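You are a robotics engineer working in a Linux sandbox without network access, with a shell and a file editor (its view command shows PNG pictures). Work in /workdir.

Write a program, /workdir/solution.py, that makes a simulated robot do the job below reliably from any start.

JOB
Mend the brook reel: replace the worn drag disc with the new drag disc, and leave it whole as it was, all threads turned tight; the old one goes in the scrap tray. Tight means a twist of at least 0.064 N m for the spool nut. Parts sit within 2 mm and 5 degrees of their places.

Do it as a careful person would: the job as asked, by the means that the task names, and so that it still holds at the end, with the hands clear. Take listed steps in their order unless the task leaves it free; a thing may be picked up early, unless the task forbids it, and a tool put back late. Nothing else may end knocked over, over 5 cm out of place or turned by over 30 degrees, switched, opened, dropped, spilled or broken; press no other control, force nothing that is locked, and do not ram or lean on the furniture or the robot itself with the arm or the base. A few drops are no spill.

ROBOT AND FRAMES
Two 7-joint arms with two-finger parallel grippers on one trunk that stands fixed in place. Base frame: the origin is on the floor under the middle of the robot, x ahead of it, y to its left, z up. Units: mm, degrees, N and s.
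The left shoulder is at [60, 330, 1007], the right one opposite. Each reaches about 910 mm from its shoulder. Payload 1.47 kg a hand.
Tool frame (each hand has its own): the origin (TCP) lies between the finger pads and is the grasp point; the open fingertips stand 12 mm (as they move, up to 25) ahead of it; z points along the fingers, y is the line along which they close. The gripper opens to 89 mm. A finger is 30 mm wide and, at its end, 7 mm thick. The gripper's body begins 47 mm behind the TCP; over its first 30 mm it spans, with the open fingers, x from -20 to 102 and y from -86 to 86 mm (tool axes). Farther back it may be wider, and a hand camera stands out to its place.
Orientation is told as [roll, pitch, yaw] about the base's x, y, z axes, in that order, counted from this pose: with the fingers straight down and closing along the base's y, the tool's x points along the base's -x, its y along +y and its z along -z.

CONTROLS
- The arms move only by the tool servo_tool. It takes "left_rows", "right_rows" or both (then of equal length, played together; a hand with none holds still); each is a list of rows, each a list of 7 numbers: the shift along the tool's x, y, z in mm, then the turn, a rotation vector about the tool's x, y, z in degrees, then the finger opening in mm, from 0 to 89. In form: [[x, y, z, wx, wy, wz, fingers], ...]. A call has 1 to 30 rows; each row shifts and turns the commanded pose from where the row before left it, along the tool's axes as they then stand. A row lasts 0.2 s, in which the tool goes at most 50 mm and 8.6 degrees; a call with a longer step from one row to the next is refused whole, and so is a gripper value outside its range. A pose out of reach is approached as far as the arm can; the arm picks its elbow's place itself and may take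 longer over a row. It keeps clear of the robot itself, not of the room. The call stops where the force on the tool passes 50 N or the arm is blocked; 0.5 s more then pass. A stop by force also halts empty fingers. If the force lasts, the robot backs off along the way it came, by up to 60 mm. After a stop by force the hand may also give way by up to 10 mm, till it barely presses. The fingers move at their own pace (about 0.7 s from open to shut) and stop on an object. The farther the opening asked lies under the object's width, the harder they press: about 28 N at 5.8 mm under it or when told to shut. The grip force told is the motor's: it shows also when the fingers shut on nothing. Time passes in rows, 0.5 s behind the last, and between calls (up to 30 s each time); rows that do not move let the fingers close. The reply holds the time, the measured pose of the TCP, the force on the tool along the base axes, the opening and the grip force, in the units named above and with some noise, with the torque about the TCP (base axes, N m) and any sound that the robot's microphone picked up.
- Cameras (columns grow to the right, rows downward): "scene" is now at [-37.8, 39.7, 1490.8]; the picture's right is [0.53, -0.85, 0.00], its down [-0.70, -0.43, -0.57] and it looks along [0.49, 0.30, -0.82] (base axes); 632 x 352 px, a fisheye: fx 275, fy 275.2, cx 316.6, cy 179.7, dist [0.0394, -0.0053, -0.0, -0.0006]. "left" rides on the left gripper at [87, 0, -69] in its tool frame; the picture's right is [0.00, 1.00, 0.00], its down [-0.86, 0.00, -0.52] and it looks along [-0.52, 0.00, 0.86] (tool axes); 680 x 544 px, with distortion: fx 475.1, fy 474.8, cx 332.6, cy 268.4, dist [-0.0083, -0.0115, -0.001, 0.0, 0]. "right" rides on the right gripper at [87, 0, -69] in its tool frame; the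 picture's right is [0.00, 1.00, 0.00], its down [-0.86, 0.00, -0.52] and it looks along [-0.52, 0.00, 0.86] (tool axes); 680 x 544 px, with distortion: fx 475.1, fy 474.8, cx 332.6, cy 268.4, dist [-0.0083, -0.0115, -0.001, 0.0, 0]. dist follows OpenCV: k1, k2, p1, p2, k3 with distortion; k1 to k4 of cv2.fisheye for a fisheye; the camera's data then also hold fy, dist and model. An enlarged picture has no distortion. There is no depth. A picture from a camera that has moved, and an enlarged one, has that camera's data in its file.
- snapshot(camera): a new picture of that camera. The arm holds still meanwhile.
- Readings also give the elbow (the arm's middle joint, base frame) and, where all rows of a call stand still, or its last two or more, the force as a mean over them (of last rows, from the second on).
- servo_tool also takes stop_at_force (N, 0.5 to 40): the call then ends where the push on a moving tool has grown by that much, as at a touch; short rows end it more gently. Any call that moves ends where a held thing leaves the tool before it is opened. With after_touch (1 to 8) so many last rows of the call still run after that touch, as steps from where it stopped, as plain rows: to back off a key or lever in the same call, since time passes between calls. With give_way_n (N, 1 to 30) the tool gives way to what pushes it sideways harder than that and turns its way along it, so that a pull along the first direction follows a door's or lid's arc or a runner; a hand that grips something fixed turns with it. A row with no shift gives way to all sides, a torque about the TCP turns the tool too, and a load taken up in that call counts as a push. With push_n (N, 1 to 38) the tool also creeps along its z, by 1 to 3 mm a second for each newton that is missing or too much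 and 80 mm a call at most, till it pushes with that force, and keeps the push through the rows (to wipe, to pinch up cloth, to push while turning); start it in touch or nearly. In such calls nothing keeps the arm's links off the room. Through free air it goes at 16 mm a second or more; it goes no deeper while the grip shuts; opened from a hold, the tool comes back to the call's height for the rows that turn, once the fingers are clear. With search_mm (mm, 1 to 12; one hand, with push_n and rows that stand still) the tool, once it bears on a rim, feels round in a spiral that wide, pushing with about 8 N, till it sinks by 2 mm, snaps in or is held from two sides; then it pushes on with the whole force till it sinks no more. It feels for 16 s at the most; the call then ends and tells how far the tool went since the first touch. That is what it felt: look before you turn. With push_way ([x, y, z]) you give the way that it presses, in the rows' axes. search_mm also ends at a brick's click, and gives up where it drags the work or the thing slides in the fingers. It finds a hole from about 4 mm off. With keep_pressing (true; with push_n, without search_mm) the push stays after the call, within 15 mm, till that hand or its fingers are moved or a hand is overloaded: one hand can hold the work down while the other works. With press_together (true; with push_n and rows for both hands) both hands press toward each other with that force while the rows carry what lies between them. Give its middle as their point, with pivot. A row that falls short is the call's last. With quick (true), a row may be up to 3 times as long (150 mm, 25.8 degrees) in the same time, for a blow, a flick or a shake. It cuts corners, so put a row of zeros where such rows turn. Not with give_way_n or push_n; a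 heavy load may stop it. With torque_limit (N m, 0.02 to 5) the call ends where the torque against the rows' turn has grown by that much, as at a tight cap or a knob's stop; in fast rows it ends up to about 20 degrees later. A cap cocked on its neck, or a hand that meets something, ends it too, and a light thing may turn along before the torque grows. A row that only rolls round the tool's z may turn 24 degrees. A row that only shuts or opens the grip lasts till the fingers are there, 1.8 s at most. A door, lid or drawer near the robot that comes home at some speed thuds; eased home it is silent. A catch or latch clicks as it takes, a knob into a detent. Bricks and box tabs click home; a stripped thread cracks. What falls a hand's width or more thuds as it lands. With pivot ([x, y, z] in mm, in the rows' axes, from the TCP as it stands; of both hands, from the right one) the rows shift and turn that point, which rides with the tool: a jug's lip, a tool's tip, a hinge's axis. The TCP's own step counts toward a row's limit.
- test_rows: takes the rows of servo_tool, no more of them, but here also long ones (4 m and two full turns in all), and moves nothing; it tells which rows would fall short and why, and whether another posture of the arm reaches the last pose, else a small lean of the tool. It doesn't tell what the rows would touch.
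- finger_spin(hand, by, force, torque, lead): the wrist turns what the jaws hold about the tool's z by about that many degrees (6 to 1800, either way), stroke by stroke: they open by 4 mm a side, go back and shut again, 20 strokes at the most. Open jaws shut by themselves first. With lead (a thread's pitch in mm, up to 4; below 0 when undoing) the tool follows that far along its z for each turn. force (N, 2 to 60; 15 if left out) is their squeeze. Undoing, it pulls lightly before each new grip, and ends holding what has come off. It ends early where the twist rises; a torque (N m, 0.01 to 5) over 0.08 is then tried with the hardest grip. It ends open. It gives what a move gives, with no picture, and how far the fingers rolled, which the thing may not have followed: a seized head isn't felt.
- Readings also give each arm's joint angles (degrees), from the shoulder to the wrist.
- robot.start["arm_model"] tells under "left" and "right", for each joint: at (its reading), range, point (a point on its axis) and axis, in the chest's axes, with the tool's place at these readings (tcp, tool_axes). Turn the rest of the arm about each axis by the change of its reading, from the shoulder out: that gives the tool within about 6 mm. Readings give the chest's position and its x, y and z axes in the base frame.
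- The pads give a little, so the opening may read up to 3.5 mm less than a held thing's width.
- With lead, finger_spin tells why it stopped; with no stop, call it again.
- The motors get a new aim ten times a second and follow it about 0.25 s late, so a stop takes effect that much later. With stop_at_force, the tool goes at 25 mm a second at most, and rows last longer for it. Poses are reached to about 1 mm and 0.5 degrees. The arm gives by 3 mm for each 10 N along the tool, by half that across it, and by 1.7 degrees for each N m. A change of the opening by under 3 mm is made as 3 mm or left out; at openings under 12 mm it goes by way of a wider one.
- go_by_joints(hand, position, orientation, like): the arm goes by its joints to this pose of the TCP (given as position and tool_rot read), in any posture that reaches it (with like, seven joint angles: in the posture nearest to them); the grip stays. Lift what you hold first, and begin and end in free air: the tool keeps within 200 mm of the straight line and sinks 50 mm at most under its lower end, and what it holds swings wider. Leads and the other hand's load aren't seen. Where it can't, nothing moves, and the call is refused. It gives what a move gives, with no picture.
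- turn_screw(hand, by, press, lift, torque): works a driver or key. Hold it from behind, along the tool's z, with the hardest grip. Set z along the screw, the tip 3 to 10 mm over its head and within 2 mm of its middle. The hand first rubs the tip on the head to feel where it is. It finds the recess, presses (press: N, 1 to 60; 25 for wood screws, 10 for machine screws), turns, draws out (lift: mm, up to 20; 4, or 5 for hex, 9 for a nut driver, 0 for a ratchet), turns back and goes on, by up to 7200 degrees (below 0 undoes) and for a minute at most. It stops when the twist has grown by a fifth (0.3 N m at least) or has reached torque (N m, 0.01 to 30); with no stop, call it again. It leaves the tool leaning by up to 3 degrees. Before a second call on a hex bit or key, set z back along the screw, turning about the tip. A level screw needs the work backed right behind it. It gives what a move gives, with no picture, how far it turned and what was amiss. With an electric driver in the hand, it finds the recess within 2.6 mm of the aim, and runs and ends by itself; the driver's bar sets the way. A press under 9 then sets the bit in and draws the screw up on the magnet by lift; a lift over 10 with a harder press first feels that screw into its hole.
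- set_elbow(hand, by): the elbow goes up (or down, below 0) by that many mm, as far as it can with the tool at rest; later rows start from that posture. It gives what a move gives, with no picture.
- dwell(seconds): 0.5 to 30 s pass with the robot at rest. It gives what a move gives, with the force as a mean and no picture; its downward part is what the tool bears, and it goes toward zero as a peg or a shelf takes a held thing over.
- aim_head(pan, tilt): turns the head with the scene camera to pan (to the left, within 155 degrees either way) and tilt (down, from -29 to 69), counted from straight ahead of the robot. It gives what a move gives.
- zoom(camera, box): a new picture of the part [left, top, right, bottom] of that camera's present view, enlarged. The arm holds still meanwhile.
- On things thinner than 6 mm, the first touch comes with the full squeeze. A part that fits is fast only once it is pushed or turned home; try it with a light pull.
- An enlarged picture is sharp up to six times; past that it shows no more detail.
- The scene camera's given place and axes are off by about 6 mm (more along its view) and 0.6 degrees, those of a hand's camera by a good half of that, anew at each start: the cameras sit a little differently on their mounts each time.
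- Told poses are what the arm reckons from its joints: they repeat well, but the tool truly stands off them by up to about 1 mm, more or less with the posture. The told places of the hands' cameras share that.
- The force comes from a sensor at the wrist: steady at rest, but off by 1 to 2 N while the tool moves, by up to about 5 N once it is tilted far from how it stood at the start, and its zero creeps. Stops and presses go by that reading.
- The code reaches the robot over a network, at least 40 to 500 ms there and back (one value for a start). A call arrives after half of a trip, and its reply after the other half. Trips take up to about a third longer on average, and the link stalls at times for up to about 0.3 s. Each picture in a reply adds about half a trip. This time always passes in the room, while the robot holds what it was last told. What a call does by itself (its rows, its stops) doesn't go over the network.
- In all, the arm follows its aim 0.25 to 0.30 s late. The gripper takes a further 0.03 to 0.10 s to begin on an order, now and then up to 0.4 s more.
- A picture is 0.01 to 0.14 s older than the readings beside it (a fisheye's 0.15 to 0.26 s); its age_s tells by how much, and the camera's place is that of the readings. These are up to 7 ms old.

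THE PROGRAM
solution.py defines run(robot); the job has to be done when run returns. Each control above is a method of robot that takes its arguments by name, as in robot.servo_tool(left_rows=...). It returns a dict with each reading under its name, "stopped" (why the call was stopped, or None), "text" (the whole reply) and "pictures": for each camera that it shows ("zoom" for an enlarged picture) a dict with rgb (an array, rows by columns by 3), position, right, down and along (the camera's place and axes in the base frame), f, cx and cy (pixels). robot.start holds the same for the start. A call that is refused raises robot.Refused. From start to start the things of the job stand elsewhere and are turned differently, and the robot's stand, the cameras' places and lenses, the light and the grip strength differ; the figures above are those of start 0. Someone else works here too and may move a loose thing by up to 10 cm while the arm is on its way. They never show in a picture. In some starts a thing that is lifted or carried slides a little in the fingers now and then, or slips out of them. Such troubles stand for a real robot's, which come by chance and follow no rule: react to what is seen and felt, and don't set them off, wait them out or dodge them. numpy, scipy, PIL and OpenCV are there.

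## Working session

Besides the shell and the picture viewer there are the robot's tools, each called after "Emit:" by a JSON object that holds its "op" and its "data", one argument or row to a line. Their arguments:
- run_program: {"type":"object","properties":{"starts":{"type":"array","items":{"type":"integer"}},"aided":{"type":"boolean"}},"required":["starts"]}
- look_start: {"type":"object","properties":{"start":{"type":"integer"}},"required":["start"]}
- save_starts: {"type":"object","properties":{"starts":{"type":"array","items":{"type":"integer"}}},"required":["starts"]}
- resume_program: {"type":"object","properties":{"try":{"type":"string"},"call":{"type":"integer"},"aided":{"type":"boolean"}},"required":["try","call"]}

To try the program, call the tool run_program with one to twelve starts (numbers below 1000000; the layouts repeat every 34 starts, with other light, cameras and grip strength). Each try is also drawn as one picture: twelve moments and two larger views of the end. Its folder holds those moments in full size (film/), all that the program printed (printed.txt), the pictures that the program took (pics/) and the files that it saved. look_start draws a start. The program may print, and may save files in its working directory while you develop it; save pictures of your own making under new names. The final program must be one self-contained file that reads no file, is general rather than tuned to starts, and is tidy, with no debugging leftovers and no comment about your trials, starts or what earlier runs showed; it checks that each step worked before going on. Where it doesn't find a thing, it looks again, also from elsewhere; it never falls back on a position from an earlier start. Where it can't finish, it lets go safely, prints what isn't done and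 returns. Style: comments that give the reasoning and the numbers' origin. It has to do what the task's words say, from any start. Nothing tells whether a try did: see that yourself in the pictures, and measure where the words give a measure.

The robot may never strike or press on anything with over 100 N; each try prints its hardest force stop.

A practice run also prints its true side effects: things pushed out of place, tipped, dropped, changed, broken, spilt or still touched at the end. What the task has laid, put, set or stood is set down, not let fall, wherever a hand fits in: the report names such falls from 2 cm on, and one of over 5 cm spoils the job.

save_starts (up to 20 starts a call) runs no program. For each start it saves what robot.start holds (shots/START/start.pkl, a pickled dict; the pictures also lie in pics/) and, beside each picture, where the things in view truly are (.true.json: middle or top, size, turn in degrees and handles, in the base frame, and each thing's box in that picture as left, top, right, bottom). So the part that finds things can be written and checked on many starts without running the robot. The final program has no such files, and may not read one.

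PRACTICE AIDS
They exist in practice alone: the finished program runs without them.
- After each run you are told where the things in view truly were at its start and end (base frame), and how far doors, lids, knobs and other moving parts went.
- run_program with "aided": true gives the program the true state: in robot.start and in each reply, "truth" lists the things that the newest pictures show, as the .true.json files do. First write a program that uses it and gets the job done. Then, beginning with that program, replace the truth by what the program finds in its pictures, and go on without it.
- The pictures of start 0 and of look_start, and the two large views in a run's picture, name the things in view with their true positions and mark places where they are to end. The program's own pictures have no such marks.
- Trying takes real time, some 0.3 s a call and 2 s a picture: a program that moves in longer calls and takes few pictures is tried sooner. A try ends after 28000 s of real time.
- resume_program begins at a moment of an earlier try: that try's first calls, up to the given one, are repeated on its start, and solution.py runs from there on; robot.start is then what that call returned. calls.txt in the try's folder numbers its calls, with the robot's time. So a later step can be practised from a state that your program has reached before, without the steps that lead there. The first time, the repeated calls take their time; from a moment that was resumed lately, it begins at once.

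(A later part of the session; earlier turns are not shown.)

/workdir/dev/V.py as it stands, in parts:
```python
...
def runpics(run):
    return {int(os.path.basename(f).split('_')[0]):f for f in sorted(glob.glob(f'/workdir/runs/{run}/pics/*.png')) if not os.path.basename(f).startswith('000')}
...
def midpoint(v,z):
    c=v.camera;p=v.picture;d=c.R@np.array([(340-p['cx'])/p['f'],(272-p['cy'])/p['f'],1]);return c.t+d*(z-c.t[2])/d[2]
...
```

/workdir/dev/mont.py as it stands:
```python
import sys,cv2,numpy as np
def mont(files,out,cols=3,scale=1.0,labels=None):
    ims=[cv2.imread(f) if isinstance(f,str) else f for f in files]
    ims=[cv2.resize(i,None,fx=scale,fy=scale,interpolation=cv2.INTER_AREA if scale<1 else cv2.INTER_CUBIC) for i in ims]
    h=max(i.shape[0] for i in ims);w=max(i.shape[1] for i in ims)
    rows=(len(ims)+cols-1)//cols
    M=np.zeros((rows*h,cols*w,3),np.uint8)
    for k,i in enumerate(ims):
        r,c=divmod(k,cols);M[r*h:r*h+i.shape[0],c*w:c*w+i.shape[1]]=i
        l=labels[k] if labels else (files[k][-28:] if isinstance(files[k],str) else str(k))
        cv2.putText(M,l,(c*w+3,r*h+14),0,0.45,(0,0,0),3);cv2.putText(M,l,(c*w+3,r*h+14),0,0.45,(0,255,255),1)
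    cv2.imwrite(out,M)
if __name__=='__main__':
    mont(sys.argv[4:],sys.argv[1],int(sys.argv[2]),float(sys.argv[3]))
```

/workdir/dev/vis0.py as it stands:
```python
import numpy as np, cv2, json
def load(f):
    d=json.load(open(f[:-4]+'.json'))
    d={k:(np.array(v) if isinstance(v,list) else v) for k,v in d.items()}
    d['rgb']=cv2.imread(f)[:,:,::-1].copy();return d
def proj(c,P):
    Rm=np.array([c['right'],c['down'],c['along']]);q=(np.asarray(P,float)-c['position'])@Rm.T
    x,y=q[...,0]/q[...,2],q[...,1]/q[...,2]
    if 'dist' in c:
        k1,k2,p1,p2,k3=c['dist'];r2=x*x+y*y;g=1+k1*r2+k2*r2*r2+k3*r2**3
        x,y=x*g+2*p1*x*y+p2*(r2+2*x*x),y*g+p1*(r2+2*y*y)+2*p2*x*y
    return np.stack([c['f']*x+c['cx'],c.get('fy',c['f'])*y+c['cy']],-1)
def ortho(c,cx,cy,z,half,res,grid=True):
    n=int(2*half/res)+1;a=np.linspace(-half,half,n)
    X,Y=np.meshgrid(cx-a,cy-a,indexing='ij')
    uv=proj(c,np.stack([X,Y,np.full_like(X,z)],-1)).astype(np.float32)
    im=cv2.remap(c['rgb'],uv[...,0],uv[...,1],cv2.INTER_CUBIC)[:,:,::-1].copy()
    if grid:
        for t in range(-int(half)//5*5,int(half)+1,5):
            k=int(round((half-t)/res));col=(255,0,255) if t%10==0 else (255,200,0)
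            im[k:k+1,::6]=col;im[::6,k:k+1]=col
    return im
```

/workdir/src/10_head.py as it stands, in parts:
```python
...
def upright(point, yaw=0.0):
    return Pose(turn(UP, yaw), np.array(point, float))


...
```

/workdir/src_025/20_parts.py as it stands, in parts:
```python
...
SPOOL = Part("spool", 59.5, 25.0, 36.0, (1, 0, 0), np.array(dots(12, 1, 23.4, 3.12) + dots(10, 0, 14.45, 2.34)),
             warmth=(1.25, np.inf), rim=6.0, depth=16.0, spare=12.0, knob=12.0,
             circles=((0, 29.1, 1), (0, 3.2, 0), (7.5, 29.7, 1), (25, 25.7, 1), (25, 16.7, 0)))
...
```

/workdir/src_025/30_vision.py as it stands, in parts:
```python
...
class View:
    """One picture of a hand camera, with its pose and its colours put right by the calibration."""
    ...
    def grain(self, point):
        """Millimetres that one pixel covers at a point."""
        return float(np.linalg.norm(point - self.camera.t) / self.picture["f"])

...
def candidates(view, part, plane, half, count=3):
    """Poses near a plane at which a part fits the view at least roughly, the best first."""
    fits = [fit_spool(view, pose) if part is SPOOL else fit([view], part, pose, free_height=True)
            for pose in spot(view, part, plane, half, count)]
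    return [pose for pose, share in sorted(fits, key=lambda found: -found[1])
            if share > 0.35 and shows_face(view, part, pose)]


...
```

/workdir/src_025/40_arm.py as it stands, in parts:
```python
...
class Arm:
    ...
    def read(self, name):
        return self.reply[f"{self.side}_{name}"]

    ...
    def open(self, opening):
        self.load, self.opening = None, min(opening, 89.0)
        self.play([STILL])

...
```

Emit:
{"op": "run_program", "data": {
  "starts": [102,103,104,105,106,107,108,109,110,111,112,113],
  "aided": false
}}

```text
start 102: the program ran to its end; ended at 695 s after 462 calls; force stops 0; side effects: none; picture: runs/026_start102/film.png
truly, at the start (base frame, mm): new drag disc middle [662.0, -185.0, 734.0], turned 69.0 degrees; reel spool middle [710.0, -55.0, 759.0], turned -130.0 degrees; spool nut middle [710.0, -55.0, 775.0], turned -90.0 degrees; scrap tray top [649.0, 141.0, 734.0], turned -73.0 degrees; scrap tray middle [649.0, 141.0, 741.0], turned -73.0 degrees; paste tub middle [610.0, 340.0, 746.0], turned -78.0 degrees; exhaust header middle [616.0, -405.0, 745.0], turned -80.0 degrees; leader packet middle [700.0, 334.0, 744.0], turned -98.0 degrees; reel frame middle [716.0, -55.0, 754.0], turned -90.0 degrees; roll cage middle [700.0, -390.0, 753.0], turned -85.0 degrees
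truly, at the end (base frame, mm): reel spool middle [710.0, -54.0, 759.0], turned -127.0 degrees; spool nut middle [710.0, -55.0, 775.0], turned 74.0 degrees; worn drag disc middle [651.0, 143.0, 738.0], turned -79.0 degrees; scrap tray top [649.0, 141.0, 734.0], turned -73.0 degrees; paste tub middle [610.0, 340.0, 746.0], turned -78.0 degrees; exhaust header middle [616.0, -405.0, 745.0], turned -80.0 degrees; wind deflector middle [615.0, -484.0, 739.0], turned -104.0 degrees; leader packet middle [700.0, 334.0, 744.0], turned -98.0 degrees; roll cage middle [700.0, -390.0, 753.0], turned -85.0 degrees; brown carton back bottom flap middle [604.0, 540.0, 741.0], turned to 0.0 degrees (shut 90.0, open 0.0); scrap tray middle [649.0, 141.0, 741.0], turned -73.0 degrees; racing seat middle [700.0, -475.0, 747.0], turned -100.0 degrees; small wing middle [608.0, -570.0, 738.0], turned -95.0 degrees; brown carton back wall middle [685.0, 540.0, 741.0], turned to 178.0 degrees (shut 90.0, open 0.0); fuel tank middle [700.0, -560.0, 737.0], turned -82.0 degrees; nymph case middle [800.0, 338.0, 743.0], turned -84.0 degrees
truly, parts that move: brown carton right bottom flap turns from 90 (shut) to 0 (open) degrees: -0 at the start, -0 to -0 on the way, -0 at the end; brown carton back bottom flap turns from 90 (shut) to 0 (open) degrees: 0 at the start, 0 to 0 on the way, 0 at the end; brown carton right wall turns from 90 (shut) to 0 (open) degrees: 2 at the start, 2 to 2 on the way, 2 at the end; brown carton back wall turns from 90 (shut) to 0 (open) degrees: 178 at the start, 178 to 178 on the way, 178 at the end; brown carton right top flap turns from 90 (shut) to 0 (open) degrees: -0 at the start, -0 to -0 on the way, -0 at the end
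Trying again: the worn drag disc is not in the fingers.
The reel is mended.

start 103: the program ran to its end; ended at 558 s after 342 calls; force stops 0; side effects: none; picture: runs/026_start103/film.png
truly, at the start (base frame, mm): new drag disc middle [637.0, -114.0, 734.0], turned 142.0 degrees; reel spool middle [710.0, 45.0, 759.0], turned -130.0 degrees; spool nut middle [710.0, 45.0, 775.0], turned -90.0 degrees; scrap tray top [733.0, 200.0, 734.0], turned -91.0 degrees; exhaust header middle [616.0, -305.0, 745.0], turned -80.0 degrees; wind deflector middle [615.0, -384.0, 739.0], turned -104.0 degrees; roll cage middle [700.0, -290.0, 753.0], turned -85.0 degrees; racing seat middle [700.0, -375.0, 747.0], turned -100.0 degrees; small wing middle [608.0, -470.0, 738.0], turned -95.0 degrees
truly, at the end (base frame, mm): reel spool middle [711.0, 45.0, 759.0], turned -128.0 degrees; spool nut middle [711.0, 45.0, 775.0], turned -173.0 degrees; worn drag disc middle [735.0, 202.0, 738.0], turned -84.0 degrees; scrap tray top [733.0, 200.0, 734.0], turned -91.0 degrees; exhaust header middle [616.0, -305.0, 745.0], turned -80.0 degrees; wind deflector middle [615.0, -384.0, 739.0], turned -104.0 degrees; paste tub middle [610.0, 440.0, 746.0], turned -78.0 degrees; small wing middle [608.0, -470.0, 738.0], turned -95.0 degrees; roll cage middle [700.0, -290.0, 753.0], turned -85.0 degrees; racing seat middle [700.0, -375.0, 747.0], turned -100.0 degrees; leader packet middle [700.0, 434.0, 744.0], turned -98.0 degrees; fuel tank middle [700.0, -460.0, 737.0], turned -82.0 degrees; scrap tray middle [733.0, 200.0, 741.0], turned -91.0 degrees; thin wheel middle [795.0, -377.0, 751.0], turned -90.0 degrees; parachute pack middle [795.0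, -290.0, 739.0], turned -75.0 degrees; brown carton back bottom flap middle [604.0, 640.0, 741.0], turned to 0.0 degrees (shut 90.0, open 0.0)
truly, parts that move: brown carton right bottom flap turns from 90 (shut) to 0 (open) degrees: -0 at the start, -0 to -0 on the way, -0 at the end; brown carton back bottom flap turns from 90 (shut) to 0 (open) degrees: 0 at the start, 0 to 0 on the way, 0 at the end; brown carton right wall turns from 90 (shut) to 0 (open) degrees: 2 at the start, 2 to 2 on the way, 2 at the end; brown carton back top flap turns from 90 (shut) to 0 (open) degrees: 0 at the start, 0 to 0 on the way, 0 at the end
Trying again: the new drag disc is not in the fingers.
The reel is mended.

start 104: the program ran to its end; ended at 480 s after 317 calls; force stops 0; side effects: none; picture: runs/026_start104/film.png
truly, at the start (base frame, mm): new drag disc middle [638.0, -170.0, 734.0], turned -137.0 degrees; reel spool middle [710.0, 45.0, 759.0], turned -130.0 degrees; spool nut middle [710.0, 45.0, 775.0], turned -90.0 degrees; scrap tray top [607.0, 247.0, 734.0], turned -123.0 degrees; scrap tray middle [607.0, 247.0, 741.0], turned -123.0 degrees; exhaust header middle [616.0, -305.0, 745.0], turned -80.0 degrees; paste tub middle [610.0, 440.0, 746.0], turned -78.0 degrees; roll cage middle [700.0, -290.0, 753.0], turned -85.0 degrees; reel frame middle [716.0, 45.0, 754.0], turned -90.0 degrees; wind deflector middle [615.0, -384.0, 739.0], turned -104.0 degrees; leader packet middle [700.0, 434.0, 744.0], turned -98.0 degrees; racing seat middle [700.0, -375.0, 747.0], turned -100.0 degrees
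truly, at the end (base frame, mm): reel spool middle [710.0, 45.0, 759.0], turned -131.0 degrees; spool nut middle [710.0, 45.0, 775.0], turned 177.0 degrees; worn drag disc middle [609.0, 249.0, 738.0], turned -80.0 degrees; scrap tray top [607.0, 247.0, 734.0], turned -123.0 degrees; exhaust header middle [616.0, -305.0, 745.0], turned -80.0 degrees; wind deflector middle [615.0, -384.0, 739.0], turned -104.0 degrees; scrap tray middle [607.0, 247.0, 741.0], turned -123.0 degrees; paste tub middle [610.0, 440.0, 746.0], turned -78.0 degrees; small wing middle [608.0, -470.0, 738.0], turned -95.0 degrees; roll cage middle [700.0, -290.0, 753.0], turned -85.0 degrees; racing seat middle [700.0, -375.0, 747.0], turned -100.0 degrees; leader packet middle [700.0, 434.0, 744.0], turned -98.0 degrees; fuel tank middle [700.0, -460.0, 737.0], turned -82.0 degrees; thin wheel middle [795.0, -377.0, 751.0], turned -90.0 degrees; parachute pack middle [795.0, -290.0, 739.0], turned -75.0 degrees; brown carton back bottom flap middle [604.0, 640.0, 741.0], turned to 0.0 degrees (shut 90.0, open 0.0)
truly, parts that move: brown carton back bottom flap turns from 90 (shut) to 0 (open) degrees: 0 at the start, 0 to 0 on the way, 0 at the end; brown carton right wall turns from 90 (shut) to 0 (open) degrees: 2 at the start, 2 to 2 on the way, 2 at the end
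Trying again: the new drag disc is not in the fingers.
The reel is mended.

start 105: the program ran to its end; ended at 688 s after 408 calls; force stops 0; side effects: none; picture: runs/026_start105/film.png
truly, at the start (base frame, mm): new drag disc middle [555.0, -106.0, 734.0], turned 72.0 degrees; reel spool middle [710.0, -55.0, 759.0], turned -130.0 degrees; spool nut middle [710.0, -55.0, 775.0], turned -90.0 degrees; scrap tray top [694.0, 175.0, 734.0], turned -89.0 degrees; paste tub middle [610.0, 340.0, 746.0], turned -78.0 degrees; scrap tray middle [694.0, 175.0, 741.0], turned -89.0 degrees; reel frame middle [716.0, -55.0, 754.0], turned -90.0 degrees; exhaust header middle [616.0, -405.0, 745.0], turned -80.0 degrees; leader packet middle [700.0, 334.0, 744.0], turned -98.0 degrees
truly, at the end (base frame, mm): reel spool middle [711.0, -54.0, 759.0], turned -128.0 degrees; spool nut middle [711.0, -55.0, 775.0], turned 77.0 degrees; worn drag disc middle [696.0, 176.0, 738.0], turned -67.0 degrees; scrap tray top [694.0, 175.0, 734.0], turned -89.0 degrees; paste tub middle [610.0, 340.0, 746.0], turned -78.0 degrees; exhaust header middle [616.0, -405.0, 745.0], turned -80.0 degrees; wind deflector middle [615.0, -484.0, 739.0], turned -104.0 degrees; leader packet middle [700.0, 334.0, 744.0], turned -98.0 degrees; roll cage middle [700.0, -390.0, 753.0], turned -85.0 degrees; brown carton back bottom flap middle [604.0, 540.0, 741.0], turned to 0.0 degrees (shut 90.0, open 0.0); racing seat middle [700.0, -475.0, 747.0], turned -100.0 degrees; scrap tray middle [694.0, 175.0, 741.0], turned -89.0 degrees; small wing middle [608.0, -570.0, 738.0], turned -95.0 degrees; brown carton back wall middle [685.0, 540.0, 741.0], turned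 to 178.0 degrees (shut 90.0, open 0.0); fuel tank middle [700.0, -560.0, 737.0], turned -82.0 degrees; nymph case middle [800.0, 338.0, 743.0], turned -84.0 degrees
truly, parts that move: brown carton right bottom flap turns from 90 (shut) to 0 (open) degrees: -0 at the start, -0 to -0 on the way, -0 at the end; brown carton back bottom flap turns from 90 (shut) to 0 (open) degrees: 0 at the start, 0 to 0 on the way, 0 at the end; brown carton right wall turns from 90 (shut) to 0 (open) degrees: 2 at the start, 2 to 2 on the way, 2 at the end; brown carton back wall turns from 90 (shut) to 0 (open) degrees: 178 at the start, 178 to 178 on the way, 178 at the end; brown carton right top flap turns from 90 (shut) to 0 (open) degrees: -0 at the start, -0 to -0 on the way, -0 at the end; brown carton back top flap turns from 90 (shut) to 0 (open) degrees: 0 at the start, 0 to 0 on the way, 0 at the end
The reel is mended.

start 106: the program ran to its end; ended at 585 s after 333 calls; force stops 0; side effects: none; picture: runs/026_start106/film.png
truly, at the start (base frame, mm): new drag disc middle [701.0, -160.0, 734.0], turned -3.0 degrees; reel spool middle [710.0, 95.0, 759.0], turned -130.0 degrees; spool nut middle [710.0, 95.0, 775.0], turned -90.0 degrees; scrap tray top [618.0, 296.0, 734.0], turned -59.0 degrees; scrap tray middle [618.0, 296.0, 741.0], turned -59.0 degrees; exhaust header middle [616.0, -255.0, 745.0], turned -80.0 degrees
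truly, at the end (base frame, mm): reel spool middle [709.0, 95.0, 759.0], turned -131.0 degrees; spool nut middle [710.0, 95.0, 775.0], turned 178.0 degrees; worn drag disc middle [620.0, 297.0, 738.0], turned -80.0 degrees; scrap tray top [618.0, 296.0, 734.0], turned -59.0 degrees; wind deflector middle [615.0, -334.0, 739.0], turned -104.0 degrees; scrap tray middle [618.0, 296.0, 741.0], turned -59.0 degrees; exhaust header middle [616.0, -255.0, 745.0], turned -80.0 degrees; small wing middle [608.0, -420.0, 738.0], turned -95.0 degrees; paste tub middle [610.0, 490.0, 746.0], turned -78.0 degrees; racing seat middle [700.0, -325.0, 747.0], turned -100.0 degrees; roll cage middle [700.0, -240.0, 753.0], turned -85.0 degrees; fuel tank middle [700.0, -410.0, 737.0], turned -82.0 degrees; leader packet middle [700.0, 484.0, 744.0], turned -98.0 degrees; thin wheel middle [795.0, -327.0, 751.0], turned -90.0 degrees; thin wheel middle [795.0, -399.0, 751.0], turned -90.0 degrees; reel frame middle [716.0, 95.0, 754.0], turned -91.0 degrees
truly, parts that move: brown carton right bottom flap turns from 90 (shut) to 0 (open) degrees: -0 at the start, -0 to -0 on the way, -0 at the end; brown carton right wall turns from 90 (shut) to 0 (open) degrees: 2 at the start, 2 to 2 on the way, 2 at the end
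The reel is mended.

start 107: the program ran to its end; ended at 668 s after 339 calls; force stops 0; side effects: none; picture: runs/026_start107/film.png
truly, at the start (base frame, mm): new drag disc middle [710.0, -101.0, 734.0], turned 159.0 degrees; reel spool middle [710.0, 45.0, 759.0], turned -130.0 degrees; spool nut middle [710.0, 45.0, 775.0], turned -90.0 degrees; scrap tray top [623.0, 172.0, 734.0], turned -66.0 degrees; exhaust header middle [616.0, -305.0, 745.0], turned -80.0 degrees; roll cage middle [700.0, -290.0, 753.0], turned -85.0 degrees; wind deflector middle [615.0, -384.0, 739.0], turned -104.0 degrees; racing seat middle [700.0, -375.0, 747.0], turned -100.0 degrees; scrap tray middle [623.0, 172.0, 741.0], turned -66.0 degrees; small wing middle [608.0, -470.0, 738.0], turned -95.0 degrees; parachute pack middle [795.0, -290.0, 739.0], turned -75.0 degrees; reel frame middle [716.0, 45.0, 754.0], turned -90.0 degrees; fuel tank middle [700.0, -460.0, 737.0], turned -82.0 degrees; thin wheel middle [795.0, -377.0, 751.0], turned -90.0 degrees; paste tub middle [610.0, 440.0, 746.0], turned -78.0 degrees; thin wheel middle [795.0, -449.0, 751.0], turned -90.0 degrees
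truly, at the end (base frame, mm): new drag disc middle [709.0, 45.0, 746.0], turned -145.0 degrees; reel spool middle [710.0, 45.0, 759.0], turned -130.0 degrees; spool nut middle [710.0, 45.0, 775.0], turned 175.0 degrees; worn drag disc middle [624.0, 174.0, 738.0], turned -89.0 degrees; scrap tray top [623.0, 172.0, 734.0], turned -66.0 degrees; exhaust header middle [616.0, -305.0, 745.0], turned -80.0 degrees; wind deflector middle [615.0, -384.0, 739.0], turned -104.0 degrees; paste tub middle [610.0, 440.0, 746.0], turned -78.0 degrees; small wing middle [608.0, -470.0, 738.0], turned -95.0 degrees; scrap tray middle [623.0, 172.0, 741.0], turned -66.0 degrees; roll cage middle [700.0, -290.0, 753.0], turned -85.0 degrees; racing seat middle [700.0, -375.0, 747.0], turned -100.0 degrees; leader packet middle [700.0, 434.0, 744.0], turned -98.0 degrees; fuel tank middle [700.0, -460.0, 737.0], turned -82.0 degrees; thin wheel middle [795.0, -377.0, 751.0], turned -90.0 degrees; parachute pack middle [795.0, -290.0, 739.0], turned -75.0 degrees
truly, parts that move: brown carton right bottom flap turns from 90 (shut) to 0 (open) degrees: -0 at the start, -0 to -0 on the way, -0 at the end; brown carton back bottom flap turns from 90 (shut) to 0 (open) degrees: 0 at the start, 0 to 0 on the way, 0 at the end
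Trying again: the new drag disc is not in the fingers.
The reel is mended.

start 108: the program ran to its end; ended at 553 s after 311 calls; force stops 0; side effects: none; picture: runs/026_start108/film.png
truly, at the start (base frame, mm): new drag disc middle [608.0, -102.0, 734.0], turned 81.0 degrees; reel spool middle [710.0, 95.0, 759.0], turned -130.0 degrees; spool nut middle [710.0, 95.0, 775.0], turned -90.0 degrees; scrap tray top [623.0, 294.0, 734.0], turned -121.0 degrees; scrap tray middle [623.0, 294.0, 741.0], turned -121.0 degrees; paste tub middle [610.0, 490.0, 746.0], turned -78.0 degrees; leader packet middle [700.0, 484.0, 744.0], turned -98.0 degrees; exhaust header middle [616.0, -255.0, 745.0], turned -80.0 degrees; brown carton right bottom flap middle [608.0, 660.0, 734.0], turned to -0.0 degrees (shut 90.0, open 0.0); roll cage middle [700.0, -240.0, 753.0], turned -85.0 degrees; nymph case middle [800.0, 488.0, 743.0], turned -84.0 degrees; wind deflector middle [615.0, -334.0, 739.0], turned -104.0 degrees; brown carton back bottom flap middle [604.0, 690.0, 741.0], turned to 0.0 degrees (shut 90.0, open 0.0); brown carton right wall middle [685.0, 660.0, 734.0], turned to 2.0 degrees (shut 90.0, open 0.0); reel frame middle [716.0, 95.0, 754.0], turned -90.0 degrees; brown carton back wall middle [685.0, 690.0, 741.0], turned to 178.0 degrees (shut 90.0, open 0.0)
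truly, at the end (base frame, mm): reel spool middle [710.0, 96.0, 759.0], turned -128.0 degrees; spool nut middle [711.0, 95.0, 775.0], turned 170.0 degrees; worn drag disc middle [626.0, 298.0, 738.0], turned -76.0 degrees; scrap tray top [623.0, 294.0, 734.0], turned -121.0 degrees; wind deflector middle [615.0, -334.0, 739.0], turned -104.0 degrees; exhaust header middle [616.0, -255.0, 745.0], turned -80.0 degrees; scrap tray middle [623.0, 294.0, 741.0], turned -121.0 degrees; small wing middle [608.0, -420.0, 738.0], turned -95.0 degrees; paste tub middle [610.0, 490.0, 746.0], turned -78.0 degrees; racing seat middle [700.0, -325.0, 747.0], turned -100.0 degrees; roll cage middle [700.0, -240.0, 753.0], turned -85.0 degrees; fuel tank middle [700.0, -410.0, 737.0], turned -82.0 degrees; leader packet middle [700.0, 484.0, 744.0], turned -98.0 degrees; thin wheel middle [795.0, -327.0, 751.0], turned -90.0 degrees; thin wheel middle [795.0, -399.0, 751.0], turned -90.0 degrees; parachute pack middle [795.0, -240.0, 739.0], turned -75.0 degrees
truly, parts that move: brown carton right bottom flap turns from 90 (shut) to 0 (open) degrees: -0 at the start, -0 to -0 on the way, -0 at the end; brown carton back bottom flap turns from 90 (shut) to 0 (open) degrees: 0 at the start, 0 to 0 on the way, 0 at the end; brown carton right wall turns from 90 (shut) to 0 (open) degrees: 2 at the start, 2 to 2 on the way, 2 at the end; brown carton back wall turns from 90 (shut) to 0 (open) degrees: 178 at the start, 178 to 178 on the way, 178 at the end
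The reel is mended.

start 109: the program ran to its end; ended at 538 s after 324 calls; force stops 0; side effects: none; picture: runs/026_start109/film.png
truly, at the start (base frame, mm): new drag disc middle [680.0, 34.0, 734.0], turned 48.0 degrees; reel spool middle [710.0, -55.0, 759.0], turned -130.0 degrees; spool nut middle [710.0, -55.0, 775.0], turned -90.0 degrees; scrap tray top [589.0, 70.0, 734.0], turned -70.0 degrees; exhaust header middle [616.0, -405.0, 745.0], turned -80.0 degrees; roll cage middle [700.0, -390.0, 753.0], turned -85.0 degrees; wind deflector middle [615.0, -484.0, 739.0], turned -104.0 degrees; racing seat middle [700.0, -475.0, 747.0], turned -100.0 degrees; parachute pack middle [795.0, -390.0, 739.0], turned -75.0 degrees; small wing middle [608.0, -570.0, 738.0], turned -95.0 degrees; thin wheel middle [795.0, -477.0, 751.0], turned -90.0 degrees; scrap tray middle [589.0, 70.0, 741.0], turned -70.0 degrees; fuel tank middle [700.0, -560.0, 737.0], turned -82.0 degrees; reel frame middle [716.0, -55.0, 754.0], turned -90.0 degrees; paste tub middle [610.0, 340.0, 746.0], turned -78.0 degrees; thin wheel middle [795.0, -549.0, 751.0], turned -90.0 degrees
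truly, at the end (base frame, mm): new drag disc middle [711.0, -54.0, 746.0], turned 25.0 degrees; reel spool middle [711.0, -54.0, 759.0], turned -132.0 degrees; spool nut middle [711.0, -54.0, 775.0], turned 78.0 degrees; worn drag disc middle [592.0, 71.0, 738.0], turned -67.0 degrees; scrap tray top [590.0, 70.0, 734.0], turned -70.0 degrees; paste tub middle [610.0, 340.0, 746.0], turned -78.0 degrees; exhaust header middle [616.0, -405.0, 745.0], turned -80.0 degrees; wind deflector middle [615.0, -484.0, 739.0], turned -104.0 degrees; leader packet middle [700.0, 334.0, 744.0], turned -98.0 degrees; roll cage middle [700.0, -390.0, 753.0], turned -85.0 degrees; brown carton back bottom flap middle [604.0, 540.0, 741.0], turned to 0.0 degrees (shut 90.0, open 0.0); racing seat middle [700.0, -475.0, 747.0], turned -100.0 degrees; small wing middle [608.0, -570.0, 738.0], turned -95.0 degrees; scrap tray middle [590.0, 70.0, 741.0], turned -70.0 degrees; brown carton back wall middle [685.0, 540.0, 741.0], turned to 178.0 degrees (shut 90.0, open 0.0); fuel tank middle [700.0, -560.0, 737.0], turned -82.0 degrees
truly, parts that move: brown carton right bottom flap turns from 90 (shut) to 0 (open) degrees: -0 at the start, -0 to -0 on the way, -0 at the end; brown carton back bottom flap turns from 90 (shut) to 0 (open) degrees: 0 at the start, 0 to 0 on the way, 0 at the end; brown carton right wall turns from 90 (shut) to 0 (open) degrees: 2 at the start, 2 to 2 on the way, 2 at the end; brown carton back wall turns from 90 (shut) to 0 (open) degrees: 178 at the start, 178 to 178 on the way, 178 at the end
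The reel is mended.

start 110: the program ran to its end; ended at 577 s after 363 calls; force stops 0; side effects: none; picture: runs/026_start110/film.png
truly, at the start (base frame, mm): new drag disc middle [724.0, 105.0, 734.0], turned -178.0 degrees; reel spool middle [710.0, -55.0, 759.0], turned -130.0 degrees; spool nut middle [710.0, -55.0, 775.0], turned -90.0 degrees; scrap tray top [589.0, 103.0, 734.0], turned -79.0 degrees; scrap tray middle [589.0, 103.0, 741.0], turned -79.0 degrees; paste tub middle [610.0, 340.0, 746.0], turned -78.0 degrees; exhaust header middle [616.0, -405.0, 745.0], turned -80.0 degrees; leader packet middle [700.0, 334.0, 744.0], turned -98.0 degrees; reel frame middle [716.0, -55.0, 754.0], turned -90.0 degrees; roll cage middle [700.0, -390.0, 753.0], turned -85.0 degrees; wind deflector middle [615.0, -484.0, 739.0], turned -104.0 degrees
truly, at the end (base frame, mm): new drag disc middle [711.0, -55.0, 746.0], turned 149.0 degrees; reel spool middle [710.0, -55.0, 759.0], turned -132.0 degrees; spool nut middle [711.0, -55.0, 775.0], turned 82.0 degrees; worn drag disc middle [592.0, 103.0, 738.0], turned -64.0 degrees; scrap tray top [589.0, 103.0, 734.0], turned -79.0 degrees; paste tub middle [610.0, 340.0, 746.0], turned -78.0 degrees; exhaust header middle [616.0, -405.0, 745.0], turned -80.0 degrees; wind deflector middle [615.0, -484.0, 739.0], turned -104.0 degrees; leader packet middle [700.0, 334.0, 744.0], turned -98.0 degrees; roll cage middle [700.0, -390.0, 753.0], turned -85.0 degrees; brown carton back bottom flap middle [604.0, 540.0, 741.0], turned to 0.0 degrees (shut 90.0, open 0.0); scrap tray middle [589.0, 103.0, 741.0], turned -79.0 degrees; racing seat middle [700.0, -475.0, 747.0], turned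 -100.0 degrees; small wing middle [608.0, -570.0, 738.0], turned -95.0 degrees; brown carton back wall middle [685.0, 540.0, 741.0], turned to 178.0 degrees (shut 90.0, open 0.0); fuel tank middle [700.0, -560.0, 737.0], turned -82.0 degrees
truly, parts that move: brown carton right bottom flap turns from 90 (shut) to 0 (open) degrees: -0 at the start, -0 to -0 on the way, -0 at the end; brown carton back bottom flap turns from 90 (shut) to 0 (open) degrees: 0 at the start, 0 to 0 on the way, 0 at the end; brown carton right wall turns from 90 (shut) to 0 (open) degrees: 2 at the start, 2 to 2 on the way, 2 at the end; brown carton back wall turns from 90 (shut) to 0 (open) degrees: 178 at the start, 178 to 178 on the way, 178 at the end; brown carton right top flap turns from 90 (shut) to 0 (open) degrees: -0 at the start, -0 to -0 on the way, -0 at the end; brown carton back top flap turns from 90 (shut) to 0 (open) degrees: 0 at the start, 0 to 0 on the way, 0 at the end
Trying again: the new drag disc is not in the fingers.
The reel is mended.

start 111: the program ran to its end; ended at 554 s after 292 calls; force stops 0; side effects: none; picture: runs/026_start111/film.png
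truly, at the start (base frame, mm): new drag disc middle [598.0, -115.0, 734.0], turned -79.0 degrees; reel spool middle [710.0, 45.0, 759.0], turned -130.0 degrees; spool nut middle [710.0, 45.0, 775.0], turned -90.0 degrees; scrap tray top [611.0, 190.0, 734.0], turned -124.0 degrees; scrap tray middle [611.0, 190.0, 741.0], turned -124.0 degrees; paste tub middle [610.0, 440.0, 746.0], turned -78.0 degrees; leader packet middle [700.0, 434.0, 744.0], turned -98.0 degrees; exhaust header middle [616.0, -305.0, 745.0], turned -80.0 degrees; roll cage middle [700.0, -290.0, 753.0], turned -85.0 degrees; reel frame middle [716.0, 45.0, 754.0], turned -90.0 degrees; brown carton right bottom flap middle [608.0, 610.0, 734.0], turned to -0.0 degrees (shut 90.0, open 0.0); wind deflector middle [615.0, -384.0, 739.0], turned -104.0 degrees
truly, at the end (base frame, mm): reel spool middle [710.0, 46.0, 759.0], turned -130.0 degrees; spool nut middle [710.0, 46.0, 775.0], turned 179.0 degrees; worn drag disc middle [614.0, 191.0, 738.0], turned -89.0 degrees; scrap tray top [611.0, 190.0, 734.0], turned -124.0 degrees; exhaust header middle [616.0, -305.0, 745.0], turned -80.0 degrees; wind deflector middle [615.0, -384.0, 739.0], turned -104.0 degrees; paste tub middle [610.0, 440.0, 746.0], turned -78.0 degrees; small wing middle [608.0, -470.0, 738.0], turned -95.0 degrees; scrap tray middle [611.0, 190.0, 741.0], turned -124.0 degrees; roll cage middle [700.0, -290.0, 753.0], turned -85.0 degrees; racing seat middle [700.0, -375.0, 747.0], turned -100.0 degrees; leader packet middle [700.0, 434.0, 744.0], turned -98.0 degrees; fuel tank middle [700.0, -460.0, 737.0], turned -82.0 degrees; thin wheel middle [795.0, -377.0, 751.0], turned -90.0 degrees; parachute pack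 middle [795.0, -290.0, 739.0], turned -75.0 degrees; brown carton back bottom flap middle [604.0, 640.0, 741.0], turned to 0.0 degrees (shut 90.0, open 0.0)
truly, parts that move: brown carton right bottom flap turns from 90 (shut) to 0 (open) degrees: -0 at the start, -0 to -0 on the way, -0 at the end; brown carton back bottom flap turns from 90 (shut) to 0 (open) degrees: 0 at the start, 0 to 0 on the way, 0 at the end; brown carton right wall turns from 90 (shut) to 0 (open) degrees: 2 at the start, 2 to 2 on the way, 2 at the end
The reel is mended.

start 112: the program ran to its end; ended at 508 s after 330 calls; force stops 0; side effects: none; picture: runs/026_start112/film.png
truly, at the start (base frame, mm): new drag disc middle [627.0, 170.0, 734.0], turned -175.0 degrees; reel spool middle [710.0, 45.0, 759.0], turned -130.0 degrees; spool nut middle [710.0, 45.0, 775.0], turned -90.0 degrees; scrap tray top [662.0, -88.0, 734.0], turned -176.0 degrees; exhaust header middle [616.0, -305.0, 745.0], turned -80.0 degrees; reel frame middle [716.0, 45.0, 754.0], turned -90.0 degrees; scrap tray middle [662.0, -88.0, 741.0], turned -176.0 degrees; paste tub middle [610.0, 440.0, 746.0], turned -78.0 degrees; wind deflector middle [615.0, -384.0, 739.0], turned -104.0 degrees; roll cage middle [700.0, -290.0, 753.0], turned -85.0 degrees
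truly, at the end (base frame, mm): new drag disc middle [710.0, 45.0, 746.0], turned -173.0 degrees; reel spool middle [710.0, 46.0, 759.0], turned -130.0 degrees; spool nut middle [710.0, 45.0, 775.0], turned 178.0 degrees; worn drag disc middle [664.0, -85.0, 738.0], turned -112.0 degrees; scrap tray top [662.0, -88.0, 734.0], turned -176.0 degrees; exhaust header middle [616.0, -305.0, 745.0], turned -80.0 degrees; wind deflector middle [615.0, -384.0, 739.0], turned -104.0 degrees; paste tub middle [610.0, 440.0, 746.0], turned -78.0 degrees; small wing middle [608.0, -470.0, 738.0], turned -95.0 degrees; roll cage middle [700.0, -290.0, 753.0], turned -85.0 degrees; racing seat middle [700.0, -375.0, 747.0], turned -100.0 degrees; leader packet middle [700.0, 434.0, 744.0], turned -98.0 degrees; fuel tank middle [700.0, -460.0, 737.0], turned -82.0 degrees; scrap tray middle [662.0, -88.0, 741.0], turned -176.0 degrees; thin wheel middle [795.0, -377.0, 751.0], turned -90.0 degrees; parachute pack middle [795.0, -290.0, 739.0], turned -75.0 degrees
truly, parts that move: brown carton back bottom flap turns from 90 (shut) to 0 (open) degrees: 0 at the start, 0 to 0 on the way, 0 at the end; brown carton right wall turns from 90 (shut) to 0 (open) degrees: 2 at the start, 2 to 2 on the way, 2 at the end
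Trying again: the spool is not in the fingers.
The reel is mended.

start 113: the program ran to its end; ended at 510 s after 318 calls; force stops 0; side effects: none; picture: runs/026_start113/film.png
truly, at the start (base frame, mm): new drag disc middle [599.0, -163.0, 734.0], turned -135.0 degrees; reel spool middle [710.0, -55.0, 759.0], turned -130.0 degrees; spool nut middle [710.0, -55.0, 775.0], turned -90.0 degrees; scrap tray top [626.0, 146.0, 734.0], turned -112.0 degrees; scrap tray middle [626.0, 146.0, 741.0], turned -112.0 degrees; paste tub middle [610.0, 340.0, 746.0], turned -78.0 degrees; leader packet middle [700.0, 334.0, 744.0], turned -98.0 degrees; exhaust header middle [616.0, -405.0, 745.0], turned -80.0 degrees
truly, at the end (base frame, mm): reel spool middle [709.0, -54.0, 759.0], turned -132.0 degrees; spool nut middle [709.0, -55.0, 775.0], turned 87.0 degrees; worn drag disc middle [629.0, 146.0, 738.0], turned -63.0 degrees; scrap tray top [626.0, 146.0, 734.0], turned -112.0 degrees; paste tub middle [610.0, 340.0, 746.0], turned -78.0 degrees; exhaust header middle [616.0, -405.0, 745.0], turned -80.0 degrees; wind deflector middle [615.0, -484.0, 739.0], turned -104.0 degrees; leader packet middle [700.0, 334.0, 744.0], turned -98.0 degrees; roll cage middle [700.0, -390.0, 753.0], turned -85.0 degrees; scrap tray middle [626.0, 146.0, 741.0], turned -112.0 degrees; brown carton back bottom flap middle [604.0, 540.0, 741.0], turned to 0.0 degrees (shut 90.0, open 0.0); racing seat middle [700.0, -475.0, 747.0], turned -100.0 degrees; small wing middle [608.0, -570.0, 738.0], turned -95.0 degrees; brown carton back wall middle [685.0, 540.0, 741.0], turned to 178.0 degrees (shut 90.0, open 0.0); fuel tank middle [700.0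, -560.0, 737.0], turned -82.0 degrees; nymph case middle [800.0, 338.0, 743.0], turned -84.0 degrees
truly, parts that move: brown carton right bottom flap turns from 90 (shut) to 0 (open) degrees: -0 at the start, -0 to -0 on the way, -0 at the end; brown carton back bottom flap turns from 90 (shut) to 0 (open) degrees: 0 at the start, 0 to 0 on the way, 0 at the end; brown carton right wall turns from 90 (shut) to 0 (open) degrees: 2 at the start, 2 to 2 on the way, 2 at the end; brown carton back wall turns from 90 (shut) to 0 (open) degrees: 178 at the start, 178 to 178 on the way, 178 at the end; brown carton back top flap turns from 90 (shut) to 0 (open) degrees: 0 at the start, 0 to 0 on the way, 0 at the end
Trying again: the new drag disc is not in the fingers.
The reel is mended.
```

```bash
cd /workdir; ls runs/026_start105 runs/026_start105/film; sed -n '100,103p' runs/026_start105/calls.txt | cut -c1-300; for s in 102 105 111; do echo $s $(ls runs/026_start$s/pics/*.png | wc -l); done; ls runs/026_start105/pics/*.png | xargs -n1 basename | tr '\n' ' ' | sed 's/\.png//g'
```

```text
runs/026_start105:
calls.txt
film
film.png
pics
printed.txt
solution.py

runs/026_start105/film:
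00_0s.png
01_27s.png
02_65s.png
03_90s.png
04_118s.png
05_169s.png
06_209s.png
07_295s.png
08_370s.png
09_458s.png
10_631s.png
11_688s.png
100 192.2 s servo_tool
101 193.8 s servo_tool
102 196.8 s servo_tool
103 198.4 s servo_tool
102 94
105 73
111 59
000_left 000_right 000_scene 005_left 009_zoom 011_zoom 013_zoom 016_zoom 018_zoom 020_zoom 023_zoom 025_zoom 037_zoom 040_zoom 045_right 047_right 049_zoom 052_zoom 054_zoom 056_zoom 059_right 132_zoom 142_zoom 144_zoom 146_zoom 148_zoom 151_right 158_zoom 168_zoom 171_zoom 173_zoom 175_zoom 179_left 183_right 200_zoom 202_zoom 204_left 218_zoom 220_zoom 222_left 226_zoom 228_zoom 230_zoom 235_zoom 238_zoom 247_zoom 249_zoom 251_zoom 254_zoom 256_zoom 264_zoom 267_zoom 277_zoom 279_zoom 290_zoom 292_zoom 294_zoom 296_zoom 298_zoom 304_zoom 307_zoom 377_zoom 379_zoom 381_zoom 383_zoom 415_zoom 418_zoom 420_zoom 422_zoom 449_zoom 451_zoom 453_zoom 455_zoom 
```

View /workdir/runs/026_start105/film.png

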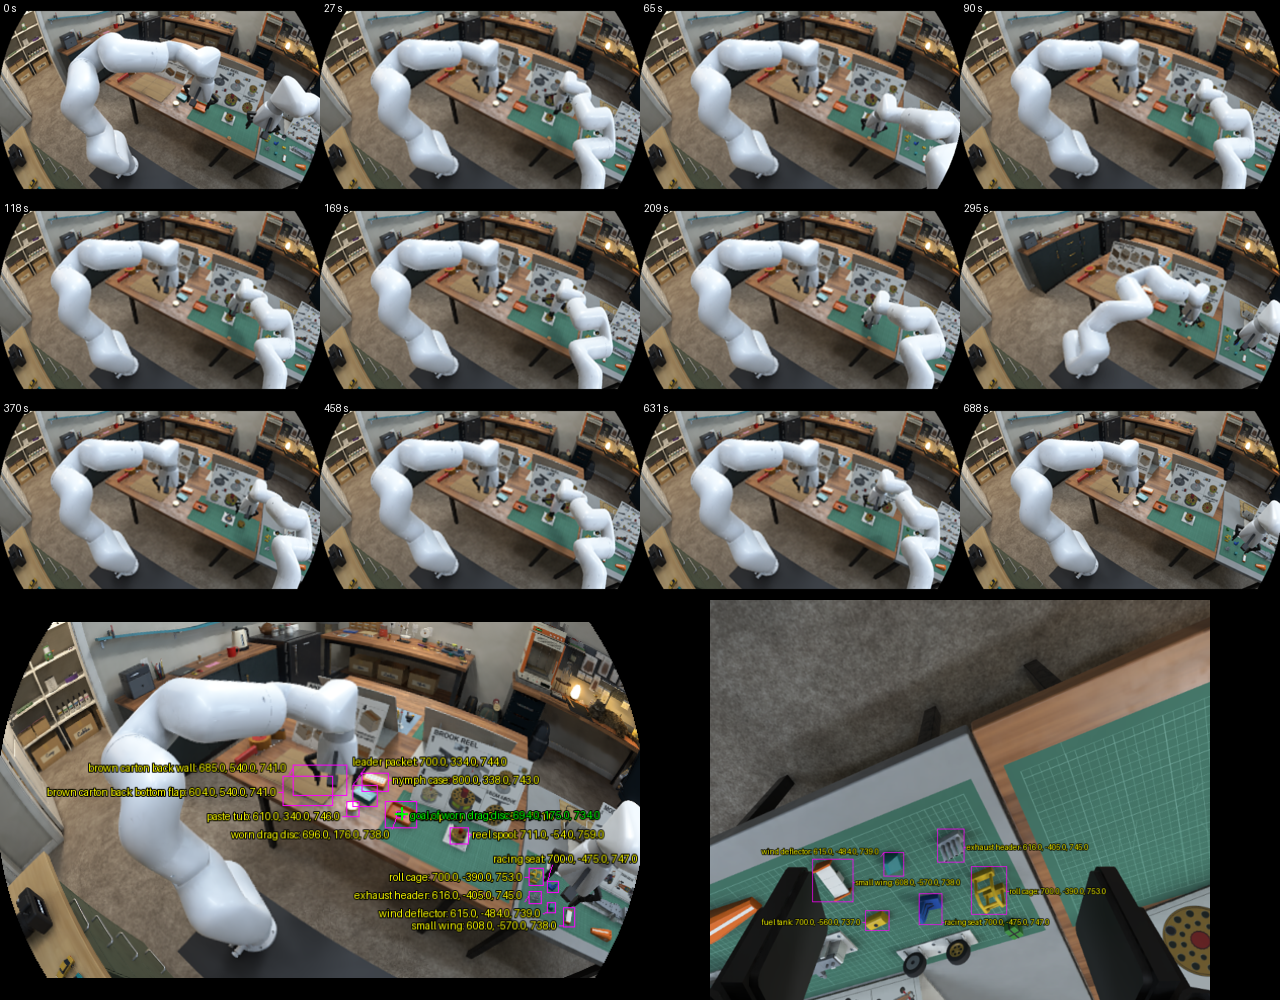

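```bash
cd /workdir; cat > dev/t56.py <<'E'
exec(open('/workdir/dev/V.py').read())
for run in sys.argv[1:]:
    fs=runpics(run);out=[]
    y=None
    for k,f in fs.items():
        if 'zoom' not in f: continue
        v=View(load(f),I);c=midpoint(v,766)
        if y is None: y=c[1]
        if abs(c[0]-710)>12 or abs(c[1]-y)>12 or not (k<27 or k>len(fs)*0+250): continue
        if v.grain(c)*544<70: continue
        cs=candidates(v,SPOOL,upright((710,y,766)),15,1)
        if cs: out.append('%d:%.1f'%(k,cs[0].yaw))
    print(run,' '.join(out))
E
python3 dev/t56.py 026_start105 026_start102 026_start103 026_start108 026_start109 026_start110 026_start113
```

```text
026_start105 9:-130.0 11:-130.0 13:-129.9 16:-130.0 18:-130.0 20:-130.0 23:-130.0 25:-129.9 277:-131.6 279:-131.6 290:-129.1 292:-129.2 381:-32.3 383:-32.3 420:-121.9 422:-121.9 453:-128.1 455:-128.1
026_start102 9:-130.2 11:-130.2 13:-130.2 16:-130.2 18:-130.2 20:-130.2 23:-130.2 25:-130.2 342:-129.5 344:-129.4 431:-8.4 433:-8.4 472:-97.2 474:-97.1 508:-127.5 510:-127.4
026_start103 9:-129.7 11:-129.8 13:-129.7 16:-129.7 18:-129.7 20:-129.7 23:-129.7 25:-129.7 289:-129.0 291:-129.0 385:-127.8 387:-127.9
026_start108 8:-130.4 11:-130.4 13:-130.5 15:-130.4 18:-130.4 20:-130.4 23:-130.4 25:-130.4 261:-129.8 263:-129.8 353:-128.7 355:-128.7
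026_start109 9:-130.0 11:-130.0 13:-130.0 16:-130.0 18:-130.0 21:-130.1 23:-130.1 25:-130.0 276:-129.6 278:-129.6 366:-132.4 368:-132.4
026_start110 9:-130.2 11:-130.2 13:-130.2 16:-130.2 18:-130.2 20:-130.2 23:-130.2 25:-130.1 304:-129.2 307:-129.2 406:-132.2 408:-132.2
026_start113 9:-130.5 11:-130.5 13:-130.5 16:-130.5 18:-130.5 20:-130.5 23:-130.5 25:-130.5 273:-129.5 276:-129.5 357:-132.5 360:-132.5
```

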